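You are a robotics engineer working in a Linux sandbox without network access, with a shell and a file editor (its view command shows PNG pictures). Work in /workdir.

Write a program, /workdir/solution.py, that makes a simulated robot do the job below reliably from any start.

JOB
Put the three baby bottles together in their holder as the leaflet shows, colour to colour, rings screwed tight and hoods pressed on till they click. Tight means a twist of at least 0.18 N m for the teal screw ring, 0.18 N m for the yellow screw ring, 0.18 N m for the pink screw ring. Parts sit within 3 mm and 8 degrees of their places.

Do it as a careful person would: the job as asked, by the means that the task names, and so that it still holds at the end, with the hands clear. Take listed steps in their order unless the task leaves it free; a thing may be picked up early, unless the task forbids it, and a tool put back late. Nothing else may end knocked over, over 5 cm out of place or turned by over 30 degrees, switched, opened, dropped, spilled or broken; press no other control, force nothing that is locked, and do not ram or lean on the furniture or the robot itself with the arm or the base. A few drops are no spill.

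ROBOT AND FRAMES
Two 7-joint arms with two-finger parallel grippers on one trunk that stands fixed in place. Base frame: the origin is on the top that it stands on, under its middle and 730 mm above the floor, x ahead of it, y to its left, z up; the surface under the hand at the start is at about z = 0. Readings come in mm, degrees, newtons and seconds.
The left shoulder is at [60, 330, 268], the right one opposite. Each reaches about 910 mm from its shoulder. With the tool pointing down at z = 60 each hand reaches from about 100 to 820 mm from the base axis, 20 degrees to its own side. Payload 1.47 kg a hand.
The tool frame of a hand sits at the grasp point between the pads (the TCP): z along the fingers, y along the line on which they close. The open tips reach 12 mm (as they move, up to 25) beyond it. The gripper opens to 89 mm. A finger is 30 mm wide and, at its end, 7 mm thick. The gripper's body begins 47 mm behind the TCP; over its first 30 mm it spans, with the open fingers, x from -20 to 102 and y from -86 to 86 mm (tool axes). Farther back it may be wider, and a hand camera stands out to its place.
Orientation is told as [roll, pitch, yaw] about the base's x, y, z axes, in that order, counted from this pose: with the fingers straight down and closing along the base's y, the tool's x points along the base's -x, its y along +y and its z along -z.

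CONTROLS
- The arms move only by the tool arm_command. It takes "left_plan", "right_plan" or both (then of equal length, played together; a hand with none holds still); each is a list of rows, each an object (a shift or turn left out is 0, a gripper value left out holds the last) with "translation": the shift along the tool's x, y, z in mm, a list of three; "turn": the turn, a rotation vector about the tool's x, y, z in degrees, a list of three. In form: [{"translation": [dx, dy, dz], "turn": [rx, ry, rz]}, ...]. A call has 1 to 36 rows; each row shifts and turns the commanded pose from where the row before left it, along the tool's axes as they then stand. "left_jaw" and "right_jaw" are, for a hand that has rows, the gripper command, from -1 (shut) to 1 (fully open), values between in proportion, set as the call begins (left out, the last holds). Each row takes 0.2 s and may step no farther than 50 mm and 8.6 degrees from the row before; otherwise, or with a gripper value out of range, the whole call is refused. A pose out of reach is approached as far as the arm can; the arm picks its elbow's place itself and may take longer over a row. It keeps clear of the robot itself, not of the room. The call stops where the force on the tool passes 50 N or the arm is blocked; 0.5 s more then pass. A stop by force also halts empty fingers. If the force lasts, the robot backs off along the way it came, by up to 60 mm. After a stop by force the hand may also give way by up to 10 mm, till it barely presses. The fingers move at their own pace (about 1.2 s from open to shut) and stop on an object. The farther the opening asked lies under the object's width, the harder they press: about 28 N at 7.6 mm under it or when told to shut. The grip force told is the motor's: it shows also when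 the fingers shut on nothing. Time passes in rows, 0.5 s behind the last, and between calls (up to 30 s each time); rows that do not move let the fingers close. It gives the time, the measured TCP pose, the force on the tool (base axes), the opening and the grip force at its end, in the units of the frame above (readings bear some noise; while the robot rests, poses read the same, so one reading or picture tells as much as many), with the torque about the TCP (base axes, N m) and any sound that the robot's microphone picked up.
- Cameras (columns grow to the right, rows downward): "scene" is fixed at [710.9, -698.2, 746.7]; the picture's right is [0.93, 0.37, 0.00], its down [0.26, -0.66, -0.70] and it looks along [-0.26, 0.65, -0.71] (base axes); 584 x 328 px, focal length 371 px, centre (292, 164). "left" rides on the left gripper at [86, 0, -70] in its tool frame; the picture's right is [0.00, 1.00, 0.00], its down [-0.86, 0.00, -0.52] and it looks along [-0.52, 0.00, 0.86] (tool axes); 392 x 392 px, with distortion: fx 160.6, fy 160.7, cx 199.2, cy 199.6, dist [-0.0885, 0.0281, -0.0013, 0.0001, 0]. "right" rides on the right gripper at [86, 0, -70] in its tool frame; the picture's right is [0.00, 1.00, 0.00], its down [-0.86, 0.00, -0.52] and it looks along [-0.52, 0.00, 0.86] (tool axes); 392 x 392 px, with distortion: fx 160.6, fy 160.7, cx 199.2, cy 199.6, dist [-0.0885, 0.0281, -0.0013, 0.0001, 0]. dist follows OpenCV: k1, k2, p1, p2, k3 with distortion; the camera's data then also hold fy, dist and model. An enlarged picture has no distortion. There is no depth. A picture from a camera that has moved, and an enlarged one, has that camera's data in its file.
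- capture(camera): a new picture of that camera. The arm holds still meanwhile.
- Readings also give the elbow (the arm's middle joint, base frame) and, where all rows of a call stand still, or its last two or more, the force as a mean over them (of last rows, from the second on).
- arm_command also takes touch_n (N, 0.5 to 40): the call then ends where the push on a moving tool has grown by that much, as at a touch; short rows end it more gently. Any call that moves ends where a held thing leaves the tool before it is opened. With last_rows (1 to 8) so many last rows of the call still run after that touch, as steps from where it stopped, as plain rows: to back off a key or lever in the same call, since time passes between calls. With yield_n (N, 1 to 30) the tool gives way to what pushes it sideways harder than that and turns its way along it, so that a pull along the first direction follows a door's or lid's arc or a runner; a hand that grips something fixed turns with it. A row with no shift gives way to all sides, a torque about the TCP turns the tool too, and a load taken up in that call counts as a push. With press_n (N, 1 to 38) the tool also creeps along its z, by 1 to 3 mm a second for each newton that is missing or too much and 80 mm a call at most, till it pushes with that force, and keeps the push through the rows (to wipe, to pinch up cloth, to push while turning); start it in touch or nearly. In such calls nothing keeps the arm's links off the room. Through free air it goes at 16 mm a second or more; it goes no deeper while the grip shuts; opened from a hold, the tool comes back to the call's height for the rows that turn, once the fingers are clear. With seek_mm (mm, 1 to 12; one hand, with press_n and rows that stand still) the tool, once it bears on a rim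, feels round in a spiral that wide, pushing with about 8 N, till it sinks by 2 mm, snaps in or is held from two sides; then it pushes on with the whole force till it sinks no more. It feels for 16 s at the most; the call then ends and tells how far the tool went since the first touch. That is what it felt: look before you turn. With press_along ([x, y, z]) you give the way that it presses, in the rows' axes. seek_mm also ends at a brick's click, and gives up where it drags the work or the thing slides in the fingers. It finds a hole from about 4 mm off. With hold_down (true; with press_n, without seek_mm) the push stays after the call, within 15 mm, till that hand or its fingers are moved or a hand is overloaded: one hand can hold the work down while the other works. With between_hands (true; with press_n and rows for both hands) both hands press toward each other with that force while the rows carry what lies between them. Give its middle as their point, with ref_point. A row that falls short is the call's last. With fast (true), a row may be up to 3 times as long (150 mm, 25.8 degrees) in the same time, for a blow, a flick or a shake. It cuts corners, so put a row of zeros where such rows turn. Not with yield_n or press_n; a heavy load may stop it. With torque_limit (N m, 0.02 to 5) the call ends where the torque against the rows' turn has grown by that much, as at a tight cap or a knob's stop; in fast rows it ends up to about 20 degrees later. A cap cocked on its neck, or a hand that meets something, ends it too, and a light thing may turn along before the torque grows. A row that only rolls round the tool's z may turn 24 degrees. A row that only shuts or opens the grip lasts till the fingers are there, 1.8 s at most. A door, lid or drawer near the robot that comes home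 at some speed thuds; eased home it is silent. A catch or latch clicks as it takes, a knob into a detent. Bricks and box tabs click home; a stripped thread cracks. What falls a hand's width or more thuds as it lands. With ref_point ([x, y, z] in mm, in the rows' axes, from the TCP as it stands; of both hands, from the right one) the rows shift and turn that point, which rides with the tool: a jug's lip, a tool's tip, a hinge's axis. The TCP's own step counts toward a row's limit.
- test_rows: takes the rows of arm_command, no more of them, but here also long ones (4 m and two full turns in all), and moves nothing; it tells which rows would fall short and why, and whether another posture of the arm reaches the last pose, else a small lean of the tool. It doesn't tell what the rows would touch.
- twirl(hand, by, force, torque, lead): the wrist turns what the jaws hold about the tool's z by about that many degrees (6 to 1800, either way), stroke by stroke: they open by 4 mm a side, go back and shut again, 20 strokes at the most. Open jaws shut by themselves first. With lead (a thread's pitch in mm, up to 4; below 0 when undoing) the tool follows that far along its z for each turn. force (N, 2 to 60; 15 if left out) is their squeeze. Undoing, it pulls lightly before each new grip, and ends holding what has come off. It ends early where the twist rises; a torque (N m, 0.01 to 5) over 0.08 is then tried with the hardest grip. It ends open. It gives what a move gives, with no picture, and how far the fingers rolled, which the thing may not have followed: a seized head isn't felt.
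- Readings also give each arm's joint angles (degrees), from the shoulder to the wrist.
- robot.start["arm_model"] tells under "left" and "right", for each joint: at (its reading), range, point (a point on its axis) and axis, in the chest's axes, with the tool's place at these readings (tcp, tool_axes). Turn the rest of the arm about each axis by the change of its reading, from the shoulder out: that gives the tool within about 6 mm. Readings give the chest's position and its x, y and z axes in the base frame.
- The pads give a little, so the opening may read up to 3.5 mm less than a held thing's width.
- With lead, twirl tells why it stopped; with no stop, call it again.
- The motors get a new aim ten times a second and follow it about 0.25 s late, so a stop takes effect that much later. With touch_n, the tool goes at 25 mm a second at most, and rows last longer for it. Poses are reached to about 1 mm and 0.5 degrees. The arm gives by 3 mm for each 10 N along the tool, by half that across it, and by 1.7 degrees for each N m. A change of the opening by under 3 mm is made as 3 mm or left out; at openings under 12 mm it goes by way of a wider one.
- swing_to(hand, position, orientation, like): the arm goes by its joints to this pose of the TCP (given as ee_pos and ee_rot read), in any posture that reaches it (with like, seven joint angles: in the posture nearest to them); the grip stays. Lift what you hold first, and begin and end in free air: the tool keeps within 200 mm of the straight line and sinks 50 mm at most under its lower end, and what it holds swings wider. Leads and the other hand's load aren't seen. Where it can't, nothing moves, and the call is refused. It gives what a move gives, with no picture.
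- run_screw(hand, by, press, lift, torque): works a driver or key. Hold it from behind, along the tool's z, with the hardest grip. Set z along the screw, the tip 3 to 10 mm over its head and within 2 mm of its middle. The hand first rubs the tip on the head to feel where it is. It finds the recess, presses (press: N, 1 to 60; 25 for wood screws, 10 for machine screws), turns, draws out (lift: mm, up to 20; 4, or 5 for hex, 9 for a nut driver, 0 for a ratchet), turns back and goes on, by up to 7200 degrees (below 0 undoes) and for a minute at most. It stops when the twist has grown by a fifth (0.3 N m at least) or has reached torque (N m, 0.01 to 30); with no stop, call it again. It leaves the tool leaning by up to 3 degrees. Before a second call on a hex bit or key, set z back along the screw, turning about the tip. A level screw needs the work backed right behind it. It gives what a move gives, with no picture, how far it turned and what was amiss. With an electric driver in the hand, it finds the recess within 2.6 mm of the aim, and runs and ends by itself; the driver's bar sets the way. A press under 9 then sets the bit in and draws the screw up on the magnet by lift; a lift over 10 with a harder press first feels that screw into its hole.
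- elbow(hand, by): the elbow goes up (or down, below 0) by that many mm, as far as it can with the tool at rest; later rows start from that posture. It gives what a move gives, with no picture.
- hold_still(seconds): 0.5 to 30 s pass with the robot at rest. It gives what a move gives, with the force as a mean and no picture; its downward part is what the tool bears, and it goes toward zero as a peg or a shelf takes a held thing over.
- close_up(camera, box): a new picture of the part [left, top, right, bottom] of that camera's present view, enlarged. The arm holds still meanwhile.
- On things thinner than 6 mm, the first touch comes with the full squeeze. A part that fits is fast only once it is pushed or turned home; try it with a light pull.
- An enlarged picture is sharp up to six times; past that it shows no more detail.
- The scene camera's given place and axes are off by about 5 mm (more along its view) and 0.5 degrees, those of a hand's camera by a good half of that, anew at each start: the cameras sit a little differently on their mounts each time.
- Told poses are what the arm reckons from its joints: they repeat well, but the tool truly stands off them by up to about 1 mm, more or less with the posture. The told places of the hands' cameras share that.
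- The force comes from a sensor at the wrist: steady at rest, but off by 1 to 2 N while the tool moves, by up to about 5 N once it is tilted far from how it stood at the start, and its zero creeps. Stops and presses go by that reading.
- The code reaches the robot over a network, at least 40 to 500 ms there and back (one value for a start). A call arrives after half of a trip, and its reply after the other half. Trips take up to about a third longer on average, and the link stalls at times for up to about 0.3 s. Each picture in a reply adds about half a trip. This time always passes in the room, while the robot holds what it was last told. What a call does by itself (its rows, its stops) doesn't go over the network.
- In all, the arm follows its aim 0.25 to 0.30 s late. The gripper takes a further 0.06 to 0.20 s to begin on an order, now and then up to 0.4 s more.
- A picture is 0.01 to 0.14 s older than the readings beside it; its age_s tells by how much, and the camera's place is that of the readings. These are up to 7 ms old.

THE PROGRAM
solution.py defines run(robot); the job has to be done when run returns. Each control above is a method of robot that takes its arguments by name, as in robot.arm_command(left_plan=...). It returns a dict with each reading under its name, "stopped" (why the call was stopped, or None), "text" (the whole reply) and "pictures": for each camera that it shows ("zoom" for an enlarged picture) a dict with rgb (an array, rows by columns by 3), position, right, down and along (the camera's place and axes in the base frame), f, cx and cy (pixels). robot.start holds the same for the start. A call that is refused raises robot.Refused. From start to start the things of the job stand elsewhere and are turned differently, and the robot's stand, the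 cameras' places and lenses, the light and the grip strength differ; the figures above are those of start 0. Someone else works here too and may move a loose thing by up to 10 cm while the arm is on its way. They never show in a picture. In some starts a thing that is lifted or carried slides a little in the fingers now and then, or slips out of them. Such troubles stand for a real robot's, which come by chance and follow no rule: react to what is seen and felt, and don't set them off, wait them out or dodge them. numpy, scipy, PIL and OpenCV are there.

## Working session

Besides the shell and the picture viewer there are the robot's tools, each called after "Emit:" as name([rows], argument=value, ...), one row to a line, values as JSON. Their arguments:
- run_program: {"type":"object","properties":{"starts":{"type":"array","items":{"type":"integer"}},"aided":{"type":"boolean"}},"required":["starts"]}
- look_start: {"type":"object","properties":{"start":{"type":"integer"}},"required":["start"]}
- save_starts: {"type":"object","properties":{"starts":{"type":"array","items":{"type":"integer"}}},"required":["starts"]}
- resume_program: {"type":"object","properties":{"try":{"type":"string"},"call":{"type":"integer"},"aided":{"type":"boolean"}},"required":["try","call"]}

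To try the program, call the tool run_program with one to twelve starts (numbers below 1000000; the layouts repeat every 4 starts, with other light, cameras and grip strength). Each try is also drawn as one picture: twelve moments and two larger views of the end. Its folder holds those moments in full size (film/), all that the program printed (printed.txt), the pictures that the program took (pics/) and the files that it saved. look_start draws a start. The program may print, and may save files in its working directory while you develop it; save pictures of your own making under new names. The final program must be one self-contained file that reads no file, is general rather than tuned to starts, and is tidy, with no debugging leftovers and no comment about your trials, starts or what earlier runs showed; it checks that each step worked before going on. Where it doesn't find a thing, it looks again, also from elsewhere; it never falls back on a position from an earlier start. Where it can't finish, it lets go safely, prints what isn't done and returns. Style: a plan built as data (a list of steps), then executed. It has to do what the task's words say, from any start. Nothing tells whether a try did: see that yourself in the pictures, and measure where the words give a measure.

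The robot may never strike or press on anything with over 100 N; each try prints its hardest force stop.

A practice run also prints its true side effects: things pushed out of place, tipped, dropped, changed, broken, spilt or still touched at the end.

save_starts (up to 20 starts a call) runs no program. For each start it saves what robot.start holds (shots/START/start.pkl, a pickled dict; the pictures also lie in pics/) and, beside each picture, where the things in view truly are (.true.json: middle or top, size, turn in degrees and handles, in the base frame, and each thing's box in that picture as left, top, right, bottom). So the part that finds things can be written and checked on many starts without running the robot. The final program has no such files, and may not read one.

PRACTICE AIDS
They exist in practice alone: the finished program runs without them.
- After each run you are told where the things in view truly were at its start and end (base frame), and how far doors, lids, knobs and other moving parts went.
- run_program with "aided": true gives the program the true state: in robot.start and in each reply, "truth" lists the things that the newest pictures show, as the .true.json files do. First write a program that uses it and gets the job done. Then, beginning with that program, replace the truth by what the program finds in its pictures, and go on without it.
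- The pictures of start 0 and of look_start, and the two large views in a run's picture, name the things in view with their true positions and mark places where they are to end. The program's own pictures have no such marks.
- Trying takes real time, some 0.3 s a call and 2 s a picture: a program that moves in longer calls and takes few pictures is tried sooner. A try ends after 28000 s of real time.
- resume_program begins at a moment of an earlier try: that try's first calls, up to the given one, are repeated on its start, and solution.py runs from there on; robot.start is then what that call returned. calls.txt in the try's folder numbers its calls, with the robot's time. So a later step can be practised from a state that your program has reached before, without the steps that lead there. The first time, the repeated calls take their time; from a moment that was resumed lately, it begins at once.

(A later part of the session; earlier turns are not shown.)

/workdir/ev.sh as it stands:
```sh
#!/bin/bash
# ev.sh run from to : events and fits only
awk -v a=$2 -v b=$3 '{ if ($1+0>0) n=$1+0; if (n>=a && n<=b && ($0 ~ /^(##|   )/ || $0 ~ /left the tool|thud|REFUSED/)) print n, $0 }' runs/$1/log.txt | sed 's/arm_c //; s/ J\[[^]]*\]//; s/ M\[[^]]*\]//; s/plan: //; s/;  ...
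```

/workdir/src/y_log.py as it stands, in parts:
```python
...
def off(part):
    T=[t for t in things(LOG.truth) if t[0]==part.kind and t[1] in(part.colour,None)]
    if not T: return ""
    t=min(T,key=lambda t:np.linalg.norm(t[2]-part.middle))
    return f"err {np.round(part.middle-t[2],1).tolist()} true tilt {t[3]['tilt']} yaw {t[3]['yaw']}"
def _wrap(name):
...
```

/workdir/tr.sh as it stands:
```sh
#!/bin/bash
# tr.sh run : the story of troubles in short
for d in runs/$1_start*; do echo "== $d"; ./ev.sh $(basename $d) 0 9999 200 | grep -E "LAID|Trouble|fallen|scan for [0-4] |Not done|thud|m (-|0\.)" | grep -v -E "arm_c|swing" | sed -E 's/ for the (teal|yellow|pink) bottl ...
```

Emit:
run_program(starts=[22,23,24,25,26,27,28,29], aided=true)

```text
start 22: the program ran to its end; ended at 560 s after 318 calls; force stops 0; side effects: none; picture: runs/034_start22/film.png
truly, at the start (base frame, mm): bottle holder middle [404.0, -66.0, 26.0], turned 135.0 degrees; teal vented bottle middle [577.0, -317.0, 57.0], turned 135.0 degrees; vent tube middle [595.0, -180.0, 43.0], turned 135.0 degrees; bottle nipple middle [200.0, 34.0, 29.0], turned 135.0 degrees; yellow vented bottle middle [637.0, -378.0, 57.0], turned 135.0 degrees; vent tube middle [655.0, -240.0, 43.0], turned 135.0 degrees; bottle nipple middle [140.0, 94.0, 29.0], turned 135.0 degrees; pink vented bottle middle [517.0, -257.0, 57.0], turned 135.0 degrees; vent tube middle [715.0, -300.0, 43.0], turned 135.0 degrees; bottle nipple middle [80.0, 154.0, 29.0], turned 135.0 degrees; teal screw ring middle [140.0, 214.0, 20.0], turned 45.0 degrees; teal bottle hood middle [324.0, 157.0, 33.0], turned 45.0 degrees; yellow screw ring middle [260.0, 94.0, 20.0], turned 45.0 degrees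; yellow bottle hood middle [264.0, 217.0, 33.0], turned 45.0 degrees; pink screw ring middle [200.0, 154.0, 20.0], turned 45.0 degrees; pink bottle hood middle [204.0, 278.0, 33.0], turned 45.0 degrees
truly, at the end (base frame, mm): bottle holder middle [405.0, -66.0, 26.0], turned 135.0 degrees; teal vented bottle middle [465.0, -126.0, 63.0], turned 150.0 degrees; vent tube middle [465.0, -126.0, 85.0], turned 165.0 degrees; bottle nipple middle [397.0, 324.0, 11.0], turned 127.0 degrees; yellow vented bottle middle [405.0, -66.0, 63.0], turned 165.0 degrees; vent tube middle [406.0, -66.0, 85.0], turned 118.0 degrees; bottle nipple middle [140.0, 94.0, 29.0], turned 135.0 degrees; pink vented bottle middle [344.0, -5.0, 63.0], turned 150.0 degrees; vent tube middle [344.0, -5.0, 85.0], turned 150.0 degrees; bottle nipple middle [80.0, 154.0, 29.0], turned 135.0 degrees; teal screw ring middle [140.0, 214.0, 20.0], turned 45.0 degrees; teal bottle hood middle [324.0, 157.0, 33.0], turned 45.0 degrees; yellow screw ring middle [260.0, 94.0, 20.0], turned 45.0 degrees; yellow bottle hood middle [264.0, 217.0, 33.0], turned 45.0 degrees; pink screw ring middle [200.0, 154.0, 20.0], turned 45.0 degrees; pink bottle hood middle [204.0, 278.0, 33.0], turned 45.0 degrees
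[238 361] Trouble: no free way was found.
[256 407] Trouble: the nipple for the teal bottle is not where it was.
[263 418] Trouble: the left arm has no place to stand aside.
[268 432] Trouble: no free way was found.
[286 483] Trouble: the nipple for the teal bottle is not where it was.
[294 498] Trouble: the left arm has no place to stand aside.
[305 533] Trouble: the nipple for the teal bottle is not where it was.
[316 550] Trouble: neither hand can get at the nipple for the teal bottle.
[317 556] Trouble: neither hand can get at the nipple for the teal bottle.
[317 556] Trouble: neither hand can get at the nipple for the teal bottle.
[317 556] Trouble: neither hand can get at the nipple for the teal bottle.
[317 556] Trouble: neither hand can get at the nipple for the teal bottle.
[317 556] Trouble: neither hand can get at the nipple for the teal bottle.
[318 560] Trouble: the left hand stopped: out of reach.
[318 560] Not done: set a nipple on the teal bottle; set a nipple on the yellow bottle; set a nipple on the pink bottle; set the teal ring on; screw the teal ring down; tighten the teal ring; set the yellow ring on; screw the yellow ring down; tighten the yellow ring; set the pink ring on; screw the pink ring down; tighten the pink ring; set the teal hood on; press the teal hood till it clicks; set the yellow hood on; press the yellow hood till it clicks; set the pink hood on; press the pink hood till it clicks.
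[318 560] real: 704 s, cpu 133 s

start 23: the program ran to its end; ended at 968 s after 599 calls; force stops 0; side effects: none; picture: runs/034_start23/film.png
truly, at the start (base frame, mm): bottle holder middle [443.0, 129.0, 26.0], turned 89.0 degrees; teal vented bottle middle [383.0, -170.0, 57.0], turned 89.0 degrees; vent tube middle [494.0, -87.0, 43.0], turned 89.0 degrees; bottle nipple middle [371.0, 345.0, 29.0], turned 89.0 degrees; yellow vented bottle middle [382.0, -255.0, 57.0], turned 89.0 degrees; vent tube middle [493.0, -172.0, 43.0], turned 89.0 degrees; bottle nipple middle [373.0, 430.0, 29.0], turned 89.0 degrees; pink vented bottle middle [384.0, -85.0, 57.0], turned 89.0 degrees; vent tube middle [492.0, -257.0, 43.0], turned 89.0 degrees; bottle nipple middle [374.0, 515.0, 29.0], turned 89.0 degrees; teal screw ring middle [459.0, 514.0, 20.0], turned -1.0 degrees; teal bottle hood middle [546.0, 343.0, 33.0], turned -1.0 degrees; yellow screw ring middle [456.0, 344.0, 20.0], turned -1.0 degrees; yellow bottle hood middle [548.0, 428.0, 33.0], turned -1.0 degrees; pink screw ring middle [458.0, 429.0, 20.0], turned -1.0 degrees; pink bottle hood middle [549.0, 513.0, 33.0], turned -1.0 degrees
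truly, at the end (base frame, mm): bottle holder middle [443.0, 129.0, 26.0], turned 89.0 degrees; teal vented bottle middle [442.0, 42.0, 63.0], turned 108.0 degrees; vent tube middle [443.0, 43.0, 85.0], turned 104.0 degrees; bottle nipple middle [443.0, 43.0, 135.0], turned 60.0 degrees; yellow vented bottle middle [444.0, 128.0, 63.0], turned -135.0 degrees; vent tube middle [444.0, 128.0, 85.0], turned 86.0 degrees; pink vented bottle middle [445.0, 214.0, 63.0], turned 117.0 degrees; vent tube middle [445.0, 214.0, 85.0], turned 144.0 degrees; teal screw ring middle [442.0, 42.0, 111.0], turned -102.0 degrees; teal bottle hood middle [442.0, 42.0, 137.0], turned -16.0 degrees; yellow screw ring middle [444.0, 128.0, 111.0], turned -102.0 degrees; yellow bottle hood middle [444.0, 128.0, 137.0], turned -149.0 degrees; pink screw ring middle [445.0, 214.0, 111.0], turned -67.0 degrees; pink bottle hood middle [445.0, 214.0, 137.0], turned -91.0 degrees; grey project board middle [483.0, 129.0, 23.0], turned 89.0 degrees; baby bottle leaflet middle [171.0, -24.0, 133.0], turned 94.0 degrees
[599 968] All three bottles are put together.
[599 968] real: 1408 s, cpu 71 s

start 24: the program ran to its end; ended at 99 s after 47 calls; force stops 0; side effects: none; picture: runs/034_start24/film.png
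truly, at the start (base frame, mm): bottle holder middle [439.0, -38.0, 26.0], turned 90.0 degrees; teal vented bottle middle [382.0, -337.0, 57.0], turned 90.0 degrees; vent tube middle [492.0, -253.0, 43.0], turned 90.0 degrees; bottle nipple middle [365.0, 178.0, 29.0], turned 90.0 degrees; yellow vented bottle middle [381.0, -422.0, 57.0], turned 90.0 degrees; vent tube middle [492.0, -338.0, 43.0], turned 90.0 degrees; bottle nipple middle [366.0, 263.0, 29.0], turned 90.0 degrees; pink vented bottle middle [382.0, -252.0, 57.0], turned 90.0 degrees; vent tube middle [491.0, -423.0, 43.0], turned 90.0 degrees; bottle nipple middle [366.0, 348.0, 29.0], turned 90.0 degrees; teal screw ring middle [451.0, 347.0, 20.0], turned 0.0 degrees; teal bottle hood middle [540.0, 176.0, 33.0], turned 0.0 degrees; yellow screw ring middle [450.0, 177.0, 20.0], turned 0.0 degrees; yellow bottle hood middle [541.0, 261.0, 33.0], turned 0.0 degrees; pink screw ring middle [451.0, 262.0, 20.0], turned 0.0 degrees; pink bottle hood middle [541.0, 346.0, 33.0], turned 0.0 degrees
truly, at the end (base frame, mm): bottle holder middle [439.0, -38.0, 26.0], turned 90.0 degrees; teal vented bottle middle [300.0, -134.0, 33.0], turned 25.0 degrees; vent tube middle [492.0, -253.0, 43.0], turned 90.0 degrees; bottle nipple middle [365.0, 178.0, 29.0], turned 90.0 degrees; yellow vented bottle middle [381.0, -422.0, 57.0], turned 90.0 degrees; vent tube middle [492.0, -338.0, 43.0], turned 90.0 degrees; bottle nipple middle [366.0, 263.0, 29.0], turned 90.0 degrees; pink vented bottle middle [382.0, -252.0, 57.0], turned 90.0 degrees; vent tube middle [491.0, -423.0, 43.0], turned 90.0 degrees; bottle nipple middle [366.0, 348.0, 29.0], turned 90.0 degrees; teal screw ring middle [451.0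, 347.0, 20.0], turned 0.0 degrees; teal bottle hood middle [540.0, 176.0, 33.0], turned 0.0 degrees; yellow screw ring middle [450.0, 177.0, 20.0], turned 0.0 degrees; yellow bottle hood middle [541.0, 261.0, 33.0], turned 0.0 degrees; pink screw ring middle [451.0, 262.0, 20.0], turned 0.0 degrees; pink bottle hood middle [541.0, 346.0, 33.0], turned 0.0 degrees
[46 78] Trouble: neither hand can get at the teal bottle.
[46 78] Trouble: neither hand can get at the teal bottle.
[46 78] Trouble: neither hand can get at the teal bottle.
[46 78] Trouble: neither hand can get at the teal bottle.
[46 78] Trouble: neither hand can get at the teal bottle.
[46 78] Trouble: neither hand can get at the teal bottle.
[46 78] Trouble: neither hand can get at the teal bottle.
[46 78] Trouble: neither hand can get at the teal bottle.
[46 78] Trouble: neither hand can get at the teal bottle.
[46 78] Trouble: neither hand can get at the teal bottle.
[46 78] Trouble: neither hand can get at the teal bottle.
[46 78] Trouble: neither hand can get at the teal bottle.
[46 78] Trouble: neither hand can get at the teal bottle.
[47 98] Not done: stand the teal bottle in its hole; stand the yellow bottle in its hole; stand the pink bottle in its hole; put a vent into the teal bottle; put a vent into the yellow bottle; put a vent into the pink bottle; set a nipple on the teal bottle; set a nipple on the yellow bottle; set a nipple on the pink bottle; set the teal ring on; screw the teal ring down; tighten the teal ring; set the yellow ring on; screw the yellow ring down; tighten the yellow ring; set the pink ring on; screw the pink ring down; tighten the pink ring; set the teal hood on; press the teal hood till it clicks; set the yellow hood on; press the yellow hood till it clicks; set the pink hood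 on; press the pink hood till it clicks.
[47 98] real: 139 s, cpu 32 s

start 25: the program ran to its end; ended at 1144 s after 739 calls; force stops 1, the hardest at 50 N; side effects: none; picture: runs/034_start25/film.png
truly, at the start (base frame, mm): bottle holder middle [431.0, 17.0, 26.0], turned 91.0 degrees; teal vented bottle middle [379.0, -283.0, 57.0], turned 91.0 degrees; vent tube middle [489.0, -197.0, 43.0], turned 91.0 degrees; bottle nipple middle [354.0, 232.0, 29.0], turned 91.0 degrees; yellow vented bottle middle [380.0, -368.0, 57.0], turned 91.0 degrees; vent tube middle [489.0, -282.0, 43.0], turned 91.0 degrees; bottle nipple middle [353.0, 317.0, 29.0], turned 91.0 degrees; pink vented bottle middle [379.0, -198.0, 57.0], turned 91.0 degrees; vent tube middle [490.0, -367.0, 43.0], turned 91.0 degrees; bottle nipple middle [352.0, 402.0, 29.0], turned 91.0 degrees; teal screw ring middle [437.0, 402.0, 20.0], turned 1.0 degrees; teal bottle hood middle [529.0, 233.0, 33.0], turned 1.0 degrees; yellow screw ring middle [439.0, 232.0, 20.0], turned 1.0 degrees; yellow bottle hood middle [528.0, 318.0, 33.0], turned 1.0 degrees; pink screw ring middle [438.0, 317.0, 20.0], turned 1.0 degrees; pink bottle hood middle [527.0, 403.0, 33.0], turned 1.0 degrees
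truly, at the end (base frame, mm): bottle holder middle [432.0, 17.0, 26.0], turned 91.0 degrees; teal vented bottle middle [434.0, -69.0, 63.0], turned 49.0 degrees; yellow vented bottle middle [432.0, 17.0, 63.0], turned 122.0 degrees; pink vented bottle middle [433.0, 103.0, 63.0], turned 97.0 degrees; bottle nipple middle [433.0, 103.0, 135.0], turned 30.0 degrees; teal screw ring middle [434.0, -69.0, 111.0], turned -101.0 degrees; teal bottle hood middle [434.0, -69.0, 137.0], turned 81.0 degrees; yellow screw ring middle [432.0, 17.0, 111.0], turned 64.0 degrees; yellow bottle hood middle [432.0, 17.0, 137.0], turned -24.0 degrees; pink screw ring middle [433.0, 103.0, 111.0], turned -1.0 degrees; pink bottle hood middle [433.0, 103.0, 137.0], turned -32.0 degrees; grey project board middle [472.0, 18.0, 23.0], turned 91.0 degrees; baby bottle leaflet middle [159.0, -22.0, 133.0], turned 90.0 degrees
[415 637] Trouble: the yellow ring has slipped out of the fingers.
[517 814] Trouble: the left hand stopped: stopped in row 1 (left hand): the force on the tool passed its limit at 50 N (the readings are from after the stop); the commanded pose is now the measured one.
[739 1144] All three bottles are put together.
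[739 1144] real: 1559 s, cpu 100 s

start 26: the program ran to its end; ended at 443 s after 247 calls; force stops 0; side effects: none; picture: runs/034_start26/film.png
truly, at the start (base frame, mm): bottle holder middle [404.0, -66.0, 26.0], turned 135.0 degrees; teal vented bottle middle [577.0, -317.0, 57.0], turned 135.0 degrees; vent tube middle [595.0, -180.0, 43.0], turned 135.0 degrees; bottle nipple middle [200.0, 34.0, 29.0], turned 135.0 degrees; yellow vented bottle middle [637.0, -378.0, 57.0], turned 135.0 degrees; vent tube middle [655.0, -240.0, 43.0], turned 135.0 degrees; bottle nipple middle [140.0, 94.0, 29.0], turned 135.0 degrees; pink vented bottle middle [517.0, -257.0, 57.0], turned 135.0 degrees; vent tube middle [715.0, -300.0, 43.0], turned 135.0 degrees; bottle nipple middle [80.0, 154.0, 29.0], turned 135.0 degrees; teal screw ring middle [140.0, 214.0, 20.0], turned 45.0 degrees; teal bottle hood middle [324.0, 157.0, 33.0], turned 45.0 degrees; yellow screw ring middle [260.0, 94.0, 20.0], turned 45.0 degrees; yellow bottle hood middle [264.0, 217.0, 33.0], turned 45.0 degrees; pink screw ring middle [200.0, 154.0, 20.0], turned 45.0 degrees; pink bottle hood middle [204.0, 278.0, 33.0], turned 45.0 degrees
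truly, at the end (base frame, mm): bottle holder middle [404.0, -66.0, 26.0], turned 135.0 degrees; teal vented bottle middle [465.0, -127.0, 63.0], turned -90.0 degrees; vent tube middle [466.0, -127.0, 85.0], turned 150.0 degrees; bottle nipple middle [200.0, 34.0, 29.0], turned 135.0 degrees; yellow vented bottle middle [404.0, -66.0, 63.0], turned -150.0 degrees; vent tube middle [404.0, -66.0, 85.0], turned -165.0 degrees; bottle nipple middle [140.0, 94.0, 29.0], turned 135.0 degrees; pink vented bottle middle [344.0, -5.0, 63.0], turned 150.0 degrees; vent tube middle [115.0, -65.0, 13.0], turned -4.0 degrees; bottle nipple middle [80.0, 154.0, 29.0], turned 135.0 degrees; teal screw ring middle [140.0, 214.0, 20.0], turned 45.0 degrees; teal bottle hood middle [324.0, 157.0, 33.0], turned 45.0 degrees; yellow screw ring middle [260.0, 94.0, 20.0], turned 45.0 degrees; yellow bottle hood middle [264.0, 217.0, 33.0], turned 45.0 degrees; pink screw ring middle [200.0, 154.0, 20.0], turned 45.0 degrees; pink bottle hood middle [204.0, 278.0, 33.0], turned 45.0 degrees
[86 173] Trouble: the teal bottle is not where it was.
[246 432] Trouble: neither hand can get at the vent for the pink bottle.
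[246 432] Trouble: neither hand can get at the vent for the pink bottle.
[246 432] Trouble: neither hand can get at the vent for the pink bottle.
[246 432] Trouble: neither hand can get at the vent for the pink bottle.
[246 432] Trouble: neither hand can get at the vent for the pink bottle.
[246 432] Trouble: neither hand can get at the vent for the pink bottle.
[246 432] Trouble: neither hand can get at the vent for the pink bottle.
[246 432] Trouble: neither hand can get at the vent for the pink bottle.
[246 432] Trouble: neither hand can get at the vent for the pink bottle.
[246 432] Trouble: neither hand can get at the vent for the pink bottle.
[246 432] Trouble: neither hand can get at the vent for the pink bottle.
[246 432] Trouble: neither hand can get at the vent for the pink bottle.
[246 432] Trouble: neither hand can get at the vent for the pink bottle.
[247 443] Not done: put a vent into the pink bottle; set a nipple on the teal bottle; set a nipple on the yellow bottle; set a nipple on the pink bottle; set the teal ring on; screw the teal ring down; tighten the teal ring; set the yellow ring on; screw the yellow ring down; tighten the yellow ring; set the pink ring on; screw the pink ring down; tighten the pink ring; set the teal hood on; press the teal hood till it clicks; set the yellow hood on; press the yellow hood till it clicks; set the pink hood on; press the pink hood till it clicks.
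[247 443] real: 535 s, cpu 74 s

start 27: the program ran to its end; ended at 866 s after 427 calls; force stops 0; side effects: none; picture: runs/034_start27/film.png
truly, at the start (base frame, mm): bottle holder middle [443.0, 129.0, 26.0], turned 89.0 degrees; teal vented bottle middle [383.0, -170.0, 57.0], turned 89.0 degrees; vent tube middle [494.0, -87.0, 43.0], turned 89.0 degrees; bottle nipple middle [371.0, 345.0, 29.0], turned 89.0 degrees; yellow vented bottle middle [382.0, -255.0, 57.0], turned 89.0 degrees; vent tube middle [493.0, -172.0, 43.0], turned 89.0 degrees; bottle nipple middle [373.0, 430.0, 29.0], turned 89.0 degrees; pink vented bottle middle [384.0, -85.0, 57.0], turned 89.0 degrees; vent tube middle [492.0, -257.0, 43.0], turned 89.0 degrees; bottle nipple middle [374.0, 515.0, 29.0], turned 89.0 degrees; teal screw ring middle [459.0, 514.0, 20.0], turned -1.0 degrees; teal bottle hood middle [546.0, 343.0, 33.0], turned -1.0 degrees; yellow screw ring middle [456.0, 344.0, 20.0], turned -1.0 degrees; yellow bottle hood middle [548.0, 428.0, 33.0], turned -1.0 degrees; pink screw ring middle [458.0, 429.0, 20.0], turned -1.0 degrees; pink bottle hood middle [549.0, 513.0, 33.0], turned -1.0 degrees
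truly, at the end (base frame, mm): bottle holder middle [443.0, 129.0, 26.0], turned 89.0 degrees; teal vented bottle middle [442.0, 43.0, 63.0], turned -127.0 degrees; bottle nipple middle [442.0, 43.0, 135.0], turned 103.0 degrees; yellow vented bottle middle [444.0, 129.0, 63.0], turned 179.0 degrees; vent tube middle [445.0, 130.0, 85.0], turned 85.0 degrees; bottle nipple middle [309.0, 384.0, 17.0], turned 93.0 degrees; pink vented bottle middle [444.0, 215.0, 63.0], turned 134.0 degrees; vent tube middle [444.0, 215.0, 85.0], turned -123.0 degrees; bottle nipple middle [374.0, 515.0, 29.0], turned 89.0 degrees; teal screw ring middle [459.0, 514.0, 20.0], turned -1.0 degrees; teal bottle hood middle [546.0, 343.0, 33.0], turned -1.0 degrees; yellow screw ring middle [456.0, 344.0, 20.0], turned -1.0 degrees; yellow bottle hood middle [548.0, 428.0, 33.0], turned -1.0 degrees; pink screw ring middle [458.0, 429.0, 20.0], turned -1.0 degrees; pink bottle hood middle [549.0, 513.0, 33.0], turned -1.0 degrees; baby bottle leaflet middle [171.0, -24.0, 133.0], turned 94.0 degrees
[258 460] Trouble: the left hand stopped: stopped in row 5 (left hand): the held thing left the tool; the commanded pose is now the measured one.
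[334 621] Trouble: the nipple for the yellow bottle is not where it was.
[341 641] Trouble: the nipple for the yellow bottle is not where it was.
[366 718] Trouble: the nipple for the yellow bottle is not where it was.
[380 753] Trouble: the fingers did not shut on the nipple for the yellow bottle.
[389 774] Trouble: the nipple for the yellow bottle has been moved.
[395 787] Trouble: the fingers did not shut on the nipple for the yellow bottle.
[413 831] Trouble: the nipple for the yellow bottle is not where it was.
[426 857] Trouble: neither hand can get at the nipple for the yellow bottle.
[426 857] Trouble: neither hand can get at the nipple for the yellow bottle.
[426 857] Trouble: neither hand can get at the nipple for the yellow bottle.
[426 857] Trouble: neither hand can get at the nipple for the yellow bottle.
[426 857] Trouble: neither hand can get at the nipple for the yellow bottle.
[426 857] Trouble: neither hand can get at the nipple for the yellow bottle.
[427 866] Not done: set a nipple on the yellow bottle; set a nipple on the pink bottle; set the teal ring on; screw the teal ring down; tighten the teal ring; set the yellow ring on; screw the yellow ring down; tighten the yellow ring; set the pink ring on; screw the pink ring down; tighten the pink ring; set the teal hood on; press the teal hood till it clicks; set the yellow hood on; press the yellow hood till it clicks; set the pink hood on; press the pink hood till it clicks.
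[427 866] real: 1011 s, cpu 166 s

start 28: the program ran to its end; ended at 1686 s after 940 calls; force stops 0; side effects: none; picture: runs/034_start28/film.png
truly, at the start (base frame, mm): bottle holder middle [439.0, -38.0, 26.0], turned 90.0 degrees; teal vented bottle middle [382.0, -337.0, 57.0], turned 90.0 degrees; vent tube middle [492.0, -253.0, 43.0], turned 90.0 degrees; bottle nipple middle [365.0, 178.0, 29.0], turned 90.0 degrees; yellow vented bottle middle [381.0, -422.0, 57.0], turned 90.0 degrees; vent tube middle [492.0, -338.0, 43.0], turned 90.0 degrees; bottle nipple middle [366.0, 263.0, 29.0], turned 90.0 degrees; pink vented bottle middle [382.0, -252.0, 57.0], turned 90.0 degrees; vent tube middle [491.0, -423.0, 43.0], turned 90.0 degrees; bottle nipple middle [366.0, 348.0, 29.0], turned 90.0 degrees; teal screw ring middle [451.0, 347.0, 20.0], turned 0.0 degrees; teal bottle hood middle [540.0, 176.0, 33.0], turned 0.0 degrees; yellow screw ring middle [450.0, 177.0, 20.0], turned 0.0 degrees; yellow bottle hood middle [541.0, 261.0, 33.0], turned 0.0 degrees; pink screw ring middle [451.0, 262.0, 20.0], turned 0.0 degrees; pink bottle hood middle [541.0, 346.0, 33.0], turned 0.0 degrees
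truly, at the end (base frame, mm): bottle holder middle [439.0, -37.0, 26.0], turned 90.0 degrees; teal vented bottle middle [438.0, -124.0, 63.0], turned 59.0 degrees; yellow vented bottle middle [439.0, -37.0, 63.0], turned 119.0 degrees; pink vented bottle middle [440.0, 48.0, 63.0], turned -138.0 degrees; teal screw ring middle [438.0, -124.0, 111.0], turned -10.0 degrees; teal bottle hood middle [438.0, -124.0, 137.0], turned -58.0 degrees; yellow screw ring middle [439.0, -37.0, 111.0], turned -1.0 degrees; yellow bottle hood middle [439.0, -37.0, 137.0], turned -30.0 degrees; pink screw ring middle [440.0, 48.0, 111.0], turned -70.0 degrees; pink bottle hood middle [440.0, 48.0, 137.0], turned -118.0 degrees; grey project board middle [479.0, -38.0, 23.0], turned 90.0 degrees; baby bottle leaflet middle [162.0, -47.0, 133.0], turned 92.0 degrees; toddler t-shirt middle [342.0, -638.0, 35.0], its own corners (two of the hem, then the upper outer ends) [[435.0, -614.0, 4.0], [342.0, -608.0, 1.0], [266.0, -573.0, 3.0], [374.0, -734.0, 1.0]], the middle of its top edge [251.0, -679.0, 9.0], 22% lying open
[237 412] Trouble: the left hand stopped: stopped in row 2 (left hand): the held thing left the tool; the commanded pose is now the measured one.
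[253 449] Trouble: the left hand stopped: stopped in row 3 (left hand): the held thing left the tool; the commanded pose is now the measured one.
[267 481] Trouble: the left hand stopped: stopped in row 2 (left hand): the held thing left the tool; the commanded pose is now the measured one.
[285 528] Trouble: the left hand stopped: stopped in row 2 (left hand): the held thing left the tool; the commanded pose is now the measured one.
[299 558] Trouble: the left hand stopped: stopped in row 3 (left hand): the held thing left the tool; the commanded pose is now the measured one.
[315 592] Trouble: the left hand stopped: stopped in row 2 (left hand): the held thing left the tool; the commanded pose is now the measured one.
[329 620] Trouble: the fingers did not shut on the nipple for the yellow bottle.
[400 751] Trouble: the left hand stopped: stopped in row 1 (left hand): the held thing left the tool; the commanded pose is now the measured one.
[414 774] Trouble: the left hand stopped: stopped (left hand): the held thing left the tool; the commanded pose is now the measured one.
[789 1442] Trouble: the pink hood is not where it was.
[810 1477] Trouble: the pink hood met something over the pink ring.
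[819 1490] Trouble: the pink hood met something over the pink ring.
[828 1503] Trouble: the pink hood met something over the pink ring.
[837 1516] Trouble: the pink hood met something over the pink ring.
[846 1529] Trouble: the pink hood met something over the pink ring.
[940 1686] All three bottles are put together.
[940 1686] real: 2258 s, cpu 163 s

start 29: the program ran to its end; ended at 361 s after 238 calls; force stops 0; side effects: none; picture: runs/034_start29/film.png
truly, at the start (base frame, mm): bottle holder middle [431.0, 17.0, 26.0], turned 91.0 degrees; teal vented bottle middle [379.0, -283.0, 57.0], turned 91.0 degrees; vent tube middle [489.0, -197.0, 43.0], turned 91.0 degrees; bottle nipple middle [354.0, 232.0, 29.0], turned 91.0 degrees; yellow vented bottle middle [380.0, -368.0, 57.0], turned 91.0 degrees; vent tube middle [489.0, -282.0, 43.0], turned 91.0 degrees; bottle nipple middle [353.0, 317.0, 29.0], turned 91.0 degrees; pink vented bottle middle [379.0, -198.0, 57.0], turned 91.0 degrees; vent tube middle [490.0, -367.0, 43.0], turned 91.0 degrees; bottle nipple middle [352.0, 402.0, 29.0], turned 91.0 degrees; teal screw ring middle [437.0, 402.0, 20.0], turned 1.0 degrees; teal bottle hood middle [529.0, 233.0, 33.0], turned 1.0 degrees; yellow screw ring middle [439.0, 232.0, 20.0], turned 1.0 degrees; yellow bottle hood middle [528.0, 318.0, 33.0], turned 1.0 degrees; pink screw ring middle [438.0, 317.0, 20.0], turned 1.0 degrees; pink bottle hood middle [527.0, 403.0, 33.0], turned 1.0 degrees
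truly, at the end (base frame, mm): bottle holder middle [430.0, 15.0, 26.0], turned 91.0 degrees; teal vented bottle middle [431.0, -71.0, 63.0], turned 76.0 degrees; vent tube middle [431.0, -71.0, 85.0], turned 76.0 degrees; bottle nipple middle [354.0, 232.0, 29.0], turned 91.0 degrees; yellow vented bottle middle [430.0, 14.0, 63.0], turned 120.0 degrees; vent tube middle [367.0, -33.0, 22.0], turned 163.0 degrees; bottle nipple middle [353.0, 317.0, 29.0], turned 91.0 degrees; pink vented bottle middle [429.0, 100.0, 63.0], turned 90.0 degrees; vent tube middle [490.0, -367.0, 43.0], turned 91.0 degrees; bottle nipple middle [352.0, 402.0, 29.0], turned 91.0 degrees; teal screw ring middle [437.0, 402.0, 20.0], turned 1.0 degrees; teal bottle hood middle [529.0, 233.0, 33.0], turned 1.0 degrees; yellow screw ring middle [439.0, 232.0, 20.0], turned 1.0 degrees; yellow bottle hood middle [528.0, 318.0, 33.0], turned 1.0 degrees; pink screw ring middle [438.0, 317.0, 20.0], turned 1.0 degrees; pink bottle hood middle [527.0, 403.0, 33.0], turned 1.0 degrees
[152 217] Trouble: the pink bottle does not go onto the pink hole.
[236 348] Trouble: neither hand can get at the vent for the yellow bottle.
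[237 351] Trouble: neither hand can get at the vent for the yellow bottle.
[237 351] Trouble: neither hand can get at the vent for the yellow bottle.
[237 351] Trouble: neither hand can get at the vent for the yellow bottle.
[237 351] Trouble: neither hand can get at the vent for the yellow bottle.
[237 351] Trouble: neither hand can get at the vent for the yellow bottle.
[237 351] Trouble: neither hand can get at the vent for the yellow bottle.
[237 351] Trouble: neither hand can get at the vent for the yellow bottle.
[237 351] Trouble: neither hand can get at the vent for the yellow bottle.
[237 351] Trouble: neither hand can get at the vent for the yellow bottle.
[237 351] Trouble: neither hand can get at the vent for the yellow bottle.
[237 351] Trouble: neither hand can get at the vent for the yellow bottle.
[238 361] Not done: put a vent into the yellow bottle; put a vent into the pink bottle; set a nipple on the teal bottle; set a nipple on the yellow bottle; set a nipple on the pink bottle; set the teal ring on; screw the teal ring down; tighten the teal ring; set the yellow ring on; screw the yellow ring down; tighten the yellow ring; set the pink ring on; screw the pink ring down; tighten the pink ring; set the teal hood on; press the teal hood till it clicks; set the yellow hood on; press the yellow hood till it clicks; set the pink hood on; press the pink hood till it clicks.
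[238 361] real: 461 s, cpu 49 s
```

```bash
cd /workdir; ./tr.sh 034 120 | uniq | grep -v -E "^[0-9]+ [0-9] found|^[0-9]+ [0-9] -" | awk '!(/neither/ && s==$1){print} /neither/{s=$1}' | sed 's/resting //; s/ Trouble://; s/the //g; s/true tilt/T/; s/tilt /t/; s/ az -*[0-9]*//; s/, /,/g' | cut -c1-100
```

```text
== runs/034_start22
127 LAID vent at [584,-282,9] t1 edge 104
135 seated vent yellow m 0.00 at [406,-66,47] t2 err [-59,59,-4] T 0
140 fallen vent yellow m 0.16 at [567,-343,15] t77 err [-0,-33,-20] T 0
140 fallen vent yellow m 0.26 at [582,-288,47] t108 err [1,-38,-5] T 0
142 fallen vent yellow m 2.00 at [584,-280,9] t0 err [-0,0,-0] T 0
156 LAID vent at [532,-395,0] t1 edge -13
162 fallen vent yellow m 2.11 at [531,-394,0] t0 err [-0,1,-0] T 0
220 LAID nipple at [387,318,0] t86 edge -54
227 bottle pink m 0.94 at [343,-4,15] t0 err [-0,0,0] T 0
230 seated nipple teal m -0.33 at [468,-131,116] t24 err [323,-220,104] T 0
238 no free way was found.
244 bottle pink m 0.37 at [343,-4,15] t0 err [-0,0,0] T 0
247 seated nipple teal m -0.36 at [469,-133,116] t24 err [329,-219,105] T 0
254 fallen nipple teal m 1.50 at [297,-143,25] t105 err [144,-250,-8] T 0
254 fallen nipple teal m 0.64 at [292,-166,25] t54 err [145,-246,7] T 0
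256 nipple teal m 0.78 at [280,-125,25] t104 err [126,-233,-8] T 0
256 nipple is not where it was.
263 fallen nipple teal m 0.24 at [380,-64,62] t114 err [258,-158,25] T 0
263 fallen nipple teal m 0.55 at [378,-63,28] t72 err [256,-157,5] T 0
263 left arm has no place to stand aside.
268 no free way was found.
274 fallen nipple teal m 0.57 at [388,-39,63] t115 err [239,-148,25] T 0
274 fallen nipple teal m 0.93 at [378,-43,63] t90 err [257,-137,34] T 0
276 fallen nipple teal m 0.52 at [270,116,28] t113 err [115,11,-8] T 0
276 fallen nipple teal m 0.68 at [226,105,28] t87 err [96,-5,0] T 0
283 fallen nipple teal m 0.54 at [251,-117,19] t114 err [93,-211,-17] T 0
283 fallen nipple teal m 1.46 at [248,-85,28] t87 err [94,-193,0] T 0
286 nipple teal m 0.98 at [252,-95,29] t91 err [98,-203,0] T 0
286 nipple is not where it was.
294 fallen nipple teal m 0.84 at [385,-38,62] t113 err [238,-149,26] T 0
294 fallen nipple teal m 1.00 at [369,-40,25] t54 err [245,-134,7] T 0
294 left arm has no place to stand aside.
300 fallen nipple teal m 0.62 at [405,-83,62] t115 err [281,-183,25] T 0
300 fallen nipple teal m 0.58 at [376,-80,29] t91 err [240,-155,0] T 0
302 fallen nipple teal m 0.46 at [696,-37,19] t114 err [282,-357,0] T 114
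302 fallen nipple teal m 1.33 at [673,-39,26] t100 err [290,-350,12] T 114
305 nipple teal m 0.43 at [657,-25,25] t96 err [274,-335,12] T 114
305 nipple is not where it was.
311 fallen nipple teal m 0.71 at [93,59,18] t111 err [-57,-48,-17] T 0
311 fallen nipple teal m 1.29 at [71,85,18] t104 err [-21,-81,-15] T 0
316 fallen nipple teal m 1.49 at [303,-152,26] t108 err [150,-259,-8] T 0
316 fallen nipple teal m 0.63 at [278,-158,35] t129 err [141,-238,-5] T 0
316 neither hand can get at nipple.
317 neither hand can get at nipple.
318 left hand stopped: out of reach.
318 Not done: set a nipple on teal bottle; set a nipple on yellow bottle; set a nipple on pink bottl
== runs/034_start23
37 LAID teal bottle at [364,-1,9] t0 edge 51
46 seated bottle teal m 0.20 at [460,29,21] t23 err [84,43,8] T 0
52 fallen bottle teal m 2.01 at [364,-1,9] t0 err [0,-1,0] T 0
85 LAID yellow bottle at [320,-218,9] t55 edge 13
92 fallen bottle yellow m 2.48 at [315,-194,34] t89 err [0,-0,0] T 90
112 fallen bottle yellow m 2.25 at [584,59,9] t0 err [0,-1,0] T 0
146 LAID pink bottle at [353,94,9] t0 edge 38
153 fallen bottle pink m 2.09 at [353,92,9] t0 err [0,-1,0] T 0
== runs/034_start24
39 LAID teal bottle at [355,-62,9] t55 edge 39
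46 fallen bottle teal m 1.67 at [489,-143,36] t92 err [141,-10,1] T 83
46 neither hand can get at teal bottle.
47 Not done: stand teal bottle in its hole; stand yellow bottle in its hole; stand pink bottle in it
== runs/034_start25
38 LAID teal bottle at [630,-249,9] t0 edge 21
45 fallen bottle teal m 1.82 at [631,-250,8] t0 err [0,-0,-0] T 0
60 LAID teal bottle at [474,-146,9] t1 edge 161
70 seated bottle teal m 0.27 at [415,-62,26] t24 err [-46,69,13] T 0
77 fallen bottle teal m 1.93 at [475,-146,9] t0 err [0,0,0] T 0
154 LAID vent at [396,-159,9] t1 edge 83
160 fallen vent teal m 2.12 at [395,-157,9] t0 err [1,0,-0] T 0
236 LAID nipple at [330,-225,9] t86 edge 15
244 seated nipple teal m 0.00 at [434,-68,113] t1 err [94,154,111] T 114
251 fallen nipple teal m 2.39 at [324,-217,30] t115 err [1,0,0] T 114
269 fallen nipple teal m 1.69 at [577,26,9] t0 err [0,0,-0] T 0
269 fallen nipple teal m 1.36 at [576,27,15] t16 err [1,6,5] T 0
404 LAID yellow ring at [352,427,9] t79 edge 52
409 fallen ring yellow m 2.44 at [318,446,30] t180 err [0,0,-0] T 180
415 yellow ring has slipped out of fingers.
428 fallen ring yellow m 1.70 at [575,-111,35] t90 err [-0,0,0] T 90
446 fallen ring yellow m 2.01 at [397,-242,9] t0 err [1,0,-0] T 0
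517 left hand stopped: stopped in row 1 (left hand): force on tool passed its limit at 50 N (re
528 fallen ring pink m 2.12 at [396,280,9] t0 err [0,1,-0] T 0
603 LAID teal hood at [517,42,9] t30 edge 126
610 bottle teal m 0.80 at [433,-70,15] t0 err [0,-0,0] T 0
610 bottle yellow m -0.37 at [433,16,15] t0 err [1,-0,0] T 0
613 seated hood teal m 0.57 at [430,-67,112] t1 err [-102,-97,103] T 0
619 fallen hood teal m 2.69 at [533,30,9] t0 err [0,0,0] T 0
702 LAID pink hood at [450,345,9] t31 edge 137
707 fallen hood pink m 2.58 at [449,328,9] t0 err [0,0,0] T 0
== runs/034_start26
39 LAID teal bottle at [384,-150,9] t55 edge 56
47 seated bottle teal m 0.02 at [471,-139,16] t15 err [86,22,8] T 57
53 fallen bottle teal m 0.99 at [343,-182,39] t93 err [-6,-1,-18] T 57
53 fallen bottle teal m 1.90 at [353,-172,28] t54 err [-0,-0,1] T 57
68 LAID teal bottle at [331,-104,9] t51 edge 51
76 seated bottle teal m 0.22 at [462,-150,25] t22 err [128,-34,15] T 59
83 fallen bottle teal m 1.45 at [363,-76,37] t93 err [-3,-12,-19] T 59
83 fallen bottle teal m 1.52 at [317,-135,29] t57 err [-0,-0,1] T 59
86 bottle teal m 0.60 at [354,-75,36] t93 err [-11,-12,-20] T 59
86 teal bottle is not where it was.
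95 seated bottle teal m -0.16 at [459,-148,18] t23 err [125,-31,8] T 59
102 fallen bottle teal m 1.34 at [371,-75,35] t91 err [3,-11,-18] T 59
102 fallen bottle teal m 1.60 at [317,-135,30] t57 err [-0,-0,2] T 59
228 LAID vent at [125,-51,0] t49 edge -58
240 seated vent pink m 0.00 at [342,-7,47] t1 err [-60,59,-3] T 0
246 fallen vent pink m 1.90 at [98,-93,5] t76 err [-0,0,0] T 75
246 neither hand can get at vent.
247 Not done: put a vent into pink bottle; set a nipple on teal bottle; set a nipple on yellow bottl
== runs/034_start27
38 LAID teal bottle at [355,104,9] t1 edge 41
43 fallen bottle teal m 1.77 at [354,102,9] t0 err [-0,-0,0] T 0
120 LAID vent at [516,9,9] t0 edge 130
129 fallen vent teal m 2.66 at [516,8,9] t0 err [0,-0,-0] T 0
161 LAID vent at [363,13,9] t1 edge 51
170 fallen vent yellow m 2.51 at [364,12,9] t0 err [0,-0,-0] T 0
186 LAID vent at [490,-48,9] t1 edge 155
194 bottle teal m 0.96 at [442,42,15] t0 err [0,-0,0] T 0
197 seated vent yellow m 0.00 at [445,131,47] t2 err [2,87,-3] T 0
204 fallen vent yellow m 2.51 at [489,-47,9] t0 err [0,-0,-0] T 0
258 left hand stopped: stopped in row 5 (left hand): held thing left tool.
268 fallen nipple teal m 1.70 at [361,278,30] t114 err [0,-1,1] T 114
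268 fallen nipple teal m 1.66 at [361,279,32] t117 err [0,-1,2] T 114
285 fallen nipple teal m 1.81 at [582,214,9] t0 err [0,-0,-0] T 0
324 LAID nipple at [306,384,0] t86 edge -15
330 fallen nipple yellow m 0.41 at [674,458,19] t115 err [292,-40,-17] T 0
330 fallen nipple yellow m 0.47 at [680,520,33] t144 err [295,8,-10] T 0
332 fallen nipple yellow m 1.21 at [655,263,25] t105 err [232,219,-114] T 0
332 fallen nipple yellow m 1.39 at [656,266,28] t105 err [233,223,-111] T 0
334 nipple yellow m 0.48 at [656,274,27] t102 err [233,230,-111] T 0
334 nipple is not where it was.
339 fallen nipple yellow m 0.46 at [396,600,28] t115 err [5,79,-8] T 0
339 fallen nipple yellow m 1.33 at [386,583,17] t80 err [12,87,-8] T 0
341 nipple yellow m 0.39 at [368,600,17] t80 err [-5,104,-8] T 0
341 nipple is not where it was.
347 fallen nipple yellow m 0.63 at [289,-189,20] t115 err [-142,-218,-123] T 0
347 fallen nipple yellow m 0.65 at [281,-204,47] t162 err [-166,-247,-106] T 0
354 fallen nipple yellow m 1.08 at [278,-64,20] t116 err [-146,-106,-123] T 0
354 fallen nipple yellow m 0.92 at [302,-102,38] t163 err [-137,-140,-115] T 0
359 fallen nipple yellow m 0.47 at [461,308,28] t114 err [161,-60,3] T 99
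359 fallen nipple yellow m 0.68 at [449,308,28] t88 err [155,-63,12] T 99
364 fallen nipple yellow m 1.56 at [312,54,18] t108 err [-148,11,-123] T 0
364 fallen nipple yellow m 0.50 at [293,89,16] t53 err [-143,61,-107] T 0
366 nipple yellow m 0.67 at [311,36,16] t104 err [-149,-6,-123] T 0
366 nipple is not where it was.
373 fallen nipple yellow m 1.24 at [470,590,26] t108 err [97,93,-8] T 0
373 fallen nipple yellow m 1.08 at [455,588,18] t105 err [81,92,-15] T 0
380 fingers did not shut on nipple.
387 fallen nipple yellow m 1.18 at [658,535,17] t106 err [303,20,-17] T 0
387 fallen nipple yellow m 1.44 at [661,527,28] t106 err [306,11,-5] T 0
389 nipple has been moved.
395 fingers did not shut on nipple.
406 fallen nipple yellow m 0.68 at [296,-90,39] t180 err [-145,-133,-115] T 0
406 fallen nipple yellow m 0.64 at [299,-108,42] t144 err [-153,-148,-107] T 0
411 fallen nipple yellow m 1.36 at [314,309,26] t107 err [-13,-73,3] T 99
411 fallen nipple yellow m 0.71 at [310,312,29] t110 err [-16,-68,6] T 99
413 nipple yellow m -1.58 at [327,327,25] t105 err [-0,-56,3] T 99
413 nipple is not where it was.
419 fallen nipple yellow m 0.49 at [672,340,19] t114 err [290,-189,-17] T 0
419 fallen nipple yellow m 0.47 at [672,324,20] t35 err [292,-200,7] T 0
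426 fallen nipple yellow m 0.56 at [306,-88,19] t114 err [-153,-131,-123] T 0
426 fallen nipple yellow m 1.44 at [270,-101,21] t92 err [-151,-143,-114] T 0
426 neither hand can get at nipple.
427 Not done: set a nipple on yellow bottle; set a nipple on pink bottle; set teal ring on; screw te
== runs/034_start28
78 LAID pink bottle at [329,-263,9] t55 edge 13
84 fallen bottle pink m 2.32 at [306,-274,34] t89 err [-0,0,0] T 90
103 fallen bottle pink m 2.21 at [577,3,9] t0 err [0,-0,0] T 0
198 LAID nipple at [402,128,9] t81 edge 86
204 nipple yellow m -0.67 at [366,274,9] t0 err [-36,-14,-0] T 0
207 fallen nipple teal m 2.15 at [402,289,9] t0 err [-0,0,-0] T 0
210 fallen nipple yellow m 2.24 at [433,138,29] t114 err [1,1,0] T 114
237 left hand stopped: stopped in row 2 (left hand): held thing left tool.
246 fallen nipple yellow m 2.06 at [427,141,29] t114 err [0,-0,1] T 114
253 left hand stopped: stopped in row 3 (left hand): held thing left tool.
261 fallen nipple yellow m 2.34 at [420,147,29] t114 err [-1,0,0] T 114
267 left hand stopped: stopped in row 2 (left hand): held thing left tool.
275 fallen nipple yellow m 0.46 at [666,66,28] t115 err [252,-113,-0] T 114
275 fallen nipple yellow m 0.55 at [649,88,27] t104 err [263,-75,2] T 114
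278 fallen nipple yellow m 2.04 at [416,150,30] t114 err [-0,-0,1] T 114
285 left hand stopped: stopped in row 2 (left hand): held thing left tool.
293 fallen nipple yellow m 2.54 at [413,156,29] t115 err [-0,1,0] T 114
299 left hand stopped: stopped in row 3 (left hand): held thing left tool.
309 fallen nipple yellow m 2.45 at [410,162,30] t115 err [-0,1,1] T 114
315 left hand stopped: stopped in row 2 (left hand): held thing left tool.
324 fallen nipple yellow m 2.21 at [389,169,30] t114 err [1,-0,1] T 114
329 fingers did not shut on nipple.
339 fallen nipple yellow m 2.18 at [381,184,29] t114 err [0,-0,1] T 114
355 fallen nipple yellow m 2.50 at [358,216,29] t115 err [-0,0,0] T 114
374 fallen nipple yellow m 1.98 at [575,-164,9] t0 err [-0,0,-0] T 0
400 left hand stopped: stopped in row 1 (left hand): held thing left tool.
414 left hand stopped: stopped (left hand): held thing left tool.
421 fallen nipple pink m 2.44 at [332,224,29] t115 err [0,0,0] T 114
437 fallen nipple pink m 2.29 at [576,54,9] t0 err [-0,0,-0] T 0
658 LAID teal hood at [467,142,9] t85 edge 151
666 fallen hood teal m 2.28 at [450,128,36] t88 err [0,1,1] T 90
683 fallen hood teal m 2.73 at [397,223,9] t0 err [-0,0,-0] T 0
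779 LAID pink hood at [393,409,9] t81 edge 13
784 fallen hood pink m 1.64 at [391,454,-0] t0 err [0,-4,-0] T 180
784 fallen hood pink m 2.07 at [395,449,8] t18 err [1,-2,7] T 180
789 hood pink m 0.98 at [393,454,5] t15 err [-0,0,4] T 180
789 pink hood is not where it was.
795 fallen hood pink m 1.71 at [388,458,0] t0 err [-3,-0,0] T 180
810 pink hood met something over pink ring.
819 pink hood met something over pink ring.
828 pink hood met something over pink ring.
837 pink hood met something over pink ring.
846 pink hood met something over pink ring.
849 held hood pink m 0.73 at [435,55,232] t0 err [-8,29,-8] T 124
857 fallen hood pink m 1.94 at [569,163,57] t180 err [-0,-0,-0] T 180
874 fallen hood pink m 2.43 at [556,317,36] t91 err [-0,0,1] T 90
892 fallen hood pink m 2.88 at [556,343,9] t0 err [0,0,0] T 0
== runs/034_start29
79 LAID pink bottle at [337,65,9] t55 edge 37
88 fallen bottle pink m 2.05 at [347,82,34] t89 err [-0,-1,0] T 90
105 fallen bottle pink m 2.24 at [568,-71,9] t0 err [-0,-0,0] T 0
152 pink bottle does not go onto pink hole.
200 LAID vent at [586,-227,9] t54 edge 56
207 fallen vent yellow m 1.68 at [615,-206,12] t75 err [-0,-1,-0] T 75
207 fallen vent yellow m 1.81 at [615,-206,16] t75 err [-0,-1,2] T 75
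221 LAID vent at [356,-5,9] t10 edge 55
230 seated vent yellow m 0.00 at [429,13,50] t0 err [-1,84,-1] T 0
236 fallen vent yellow m 1.90 at [374,-2,12] t74 err [-0,-0,-0] T 75
236 neither hand can get at vent.
237 neither hand can get at vent.
238 Not done: put a vent into yellow bottle; put a vent into pink bottle; set a nipple on teal bottl
```

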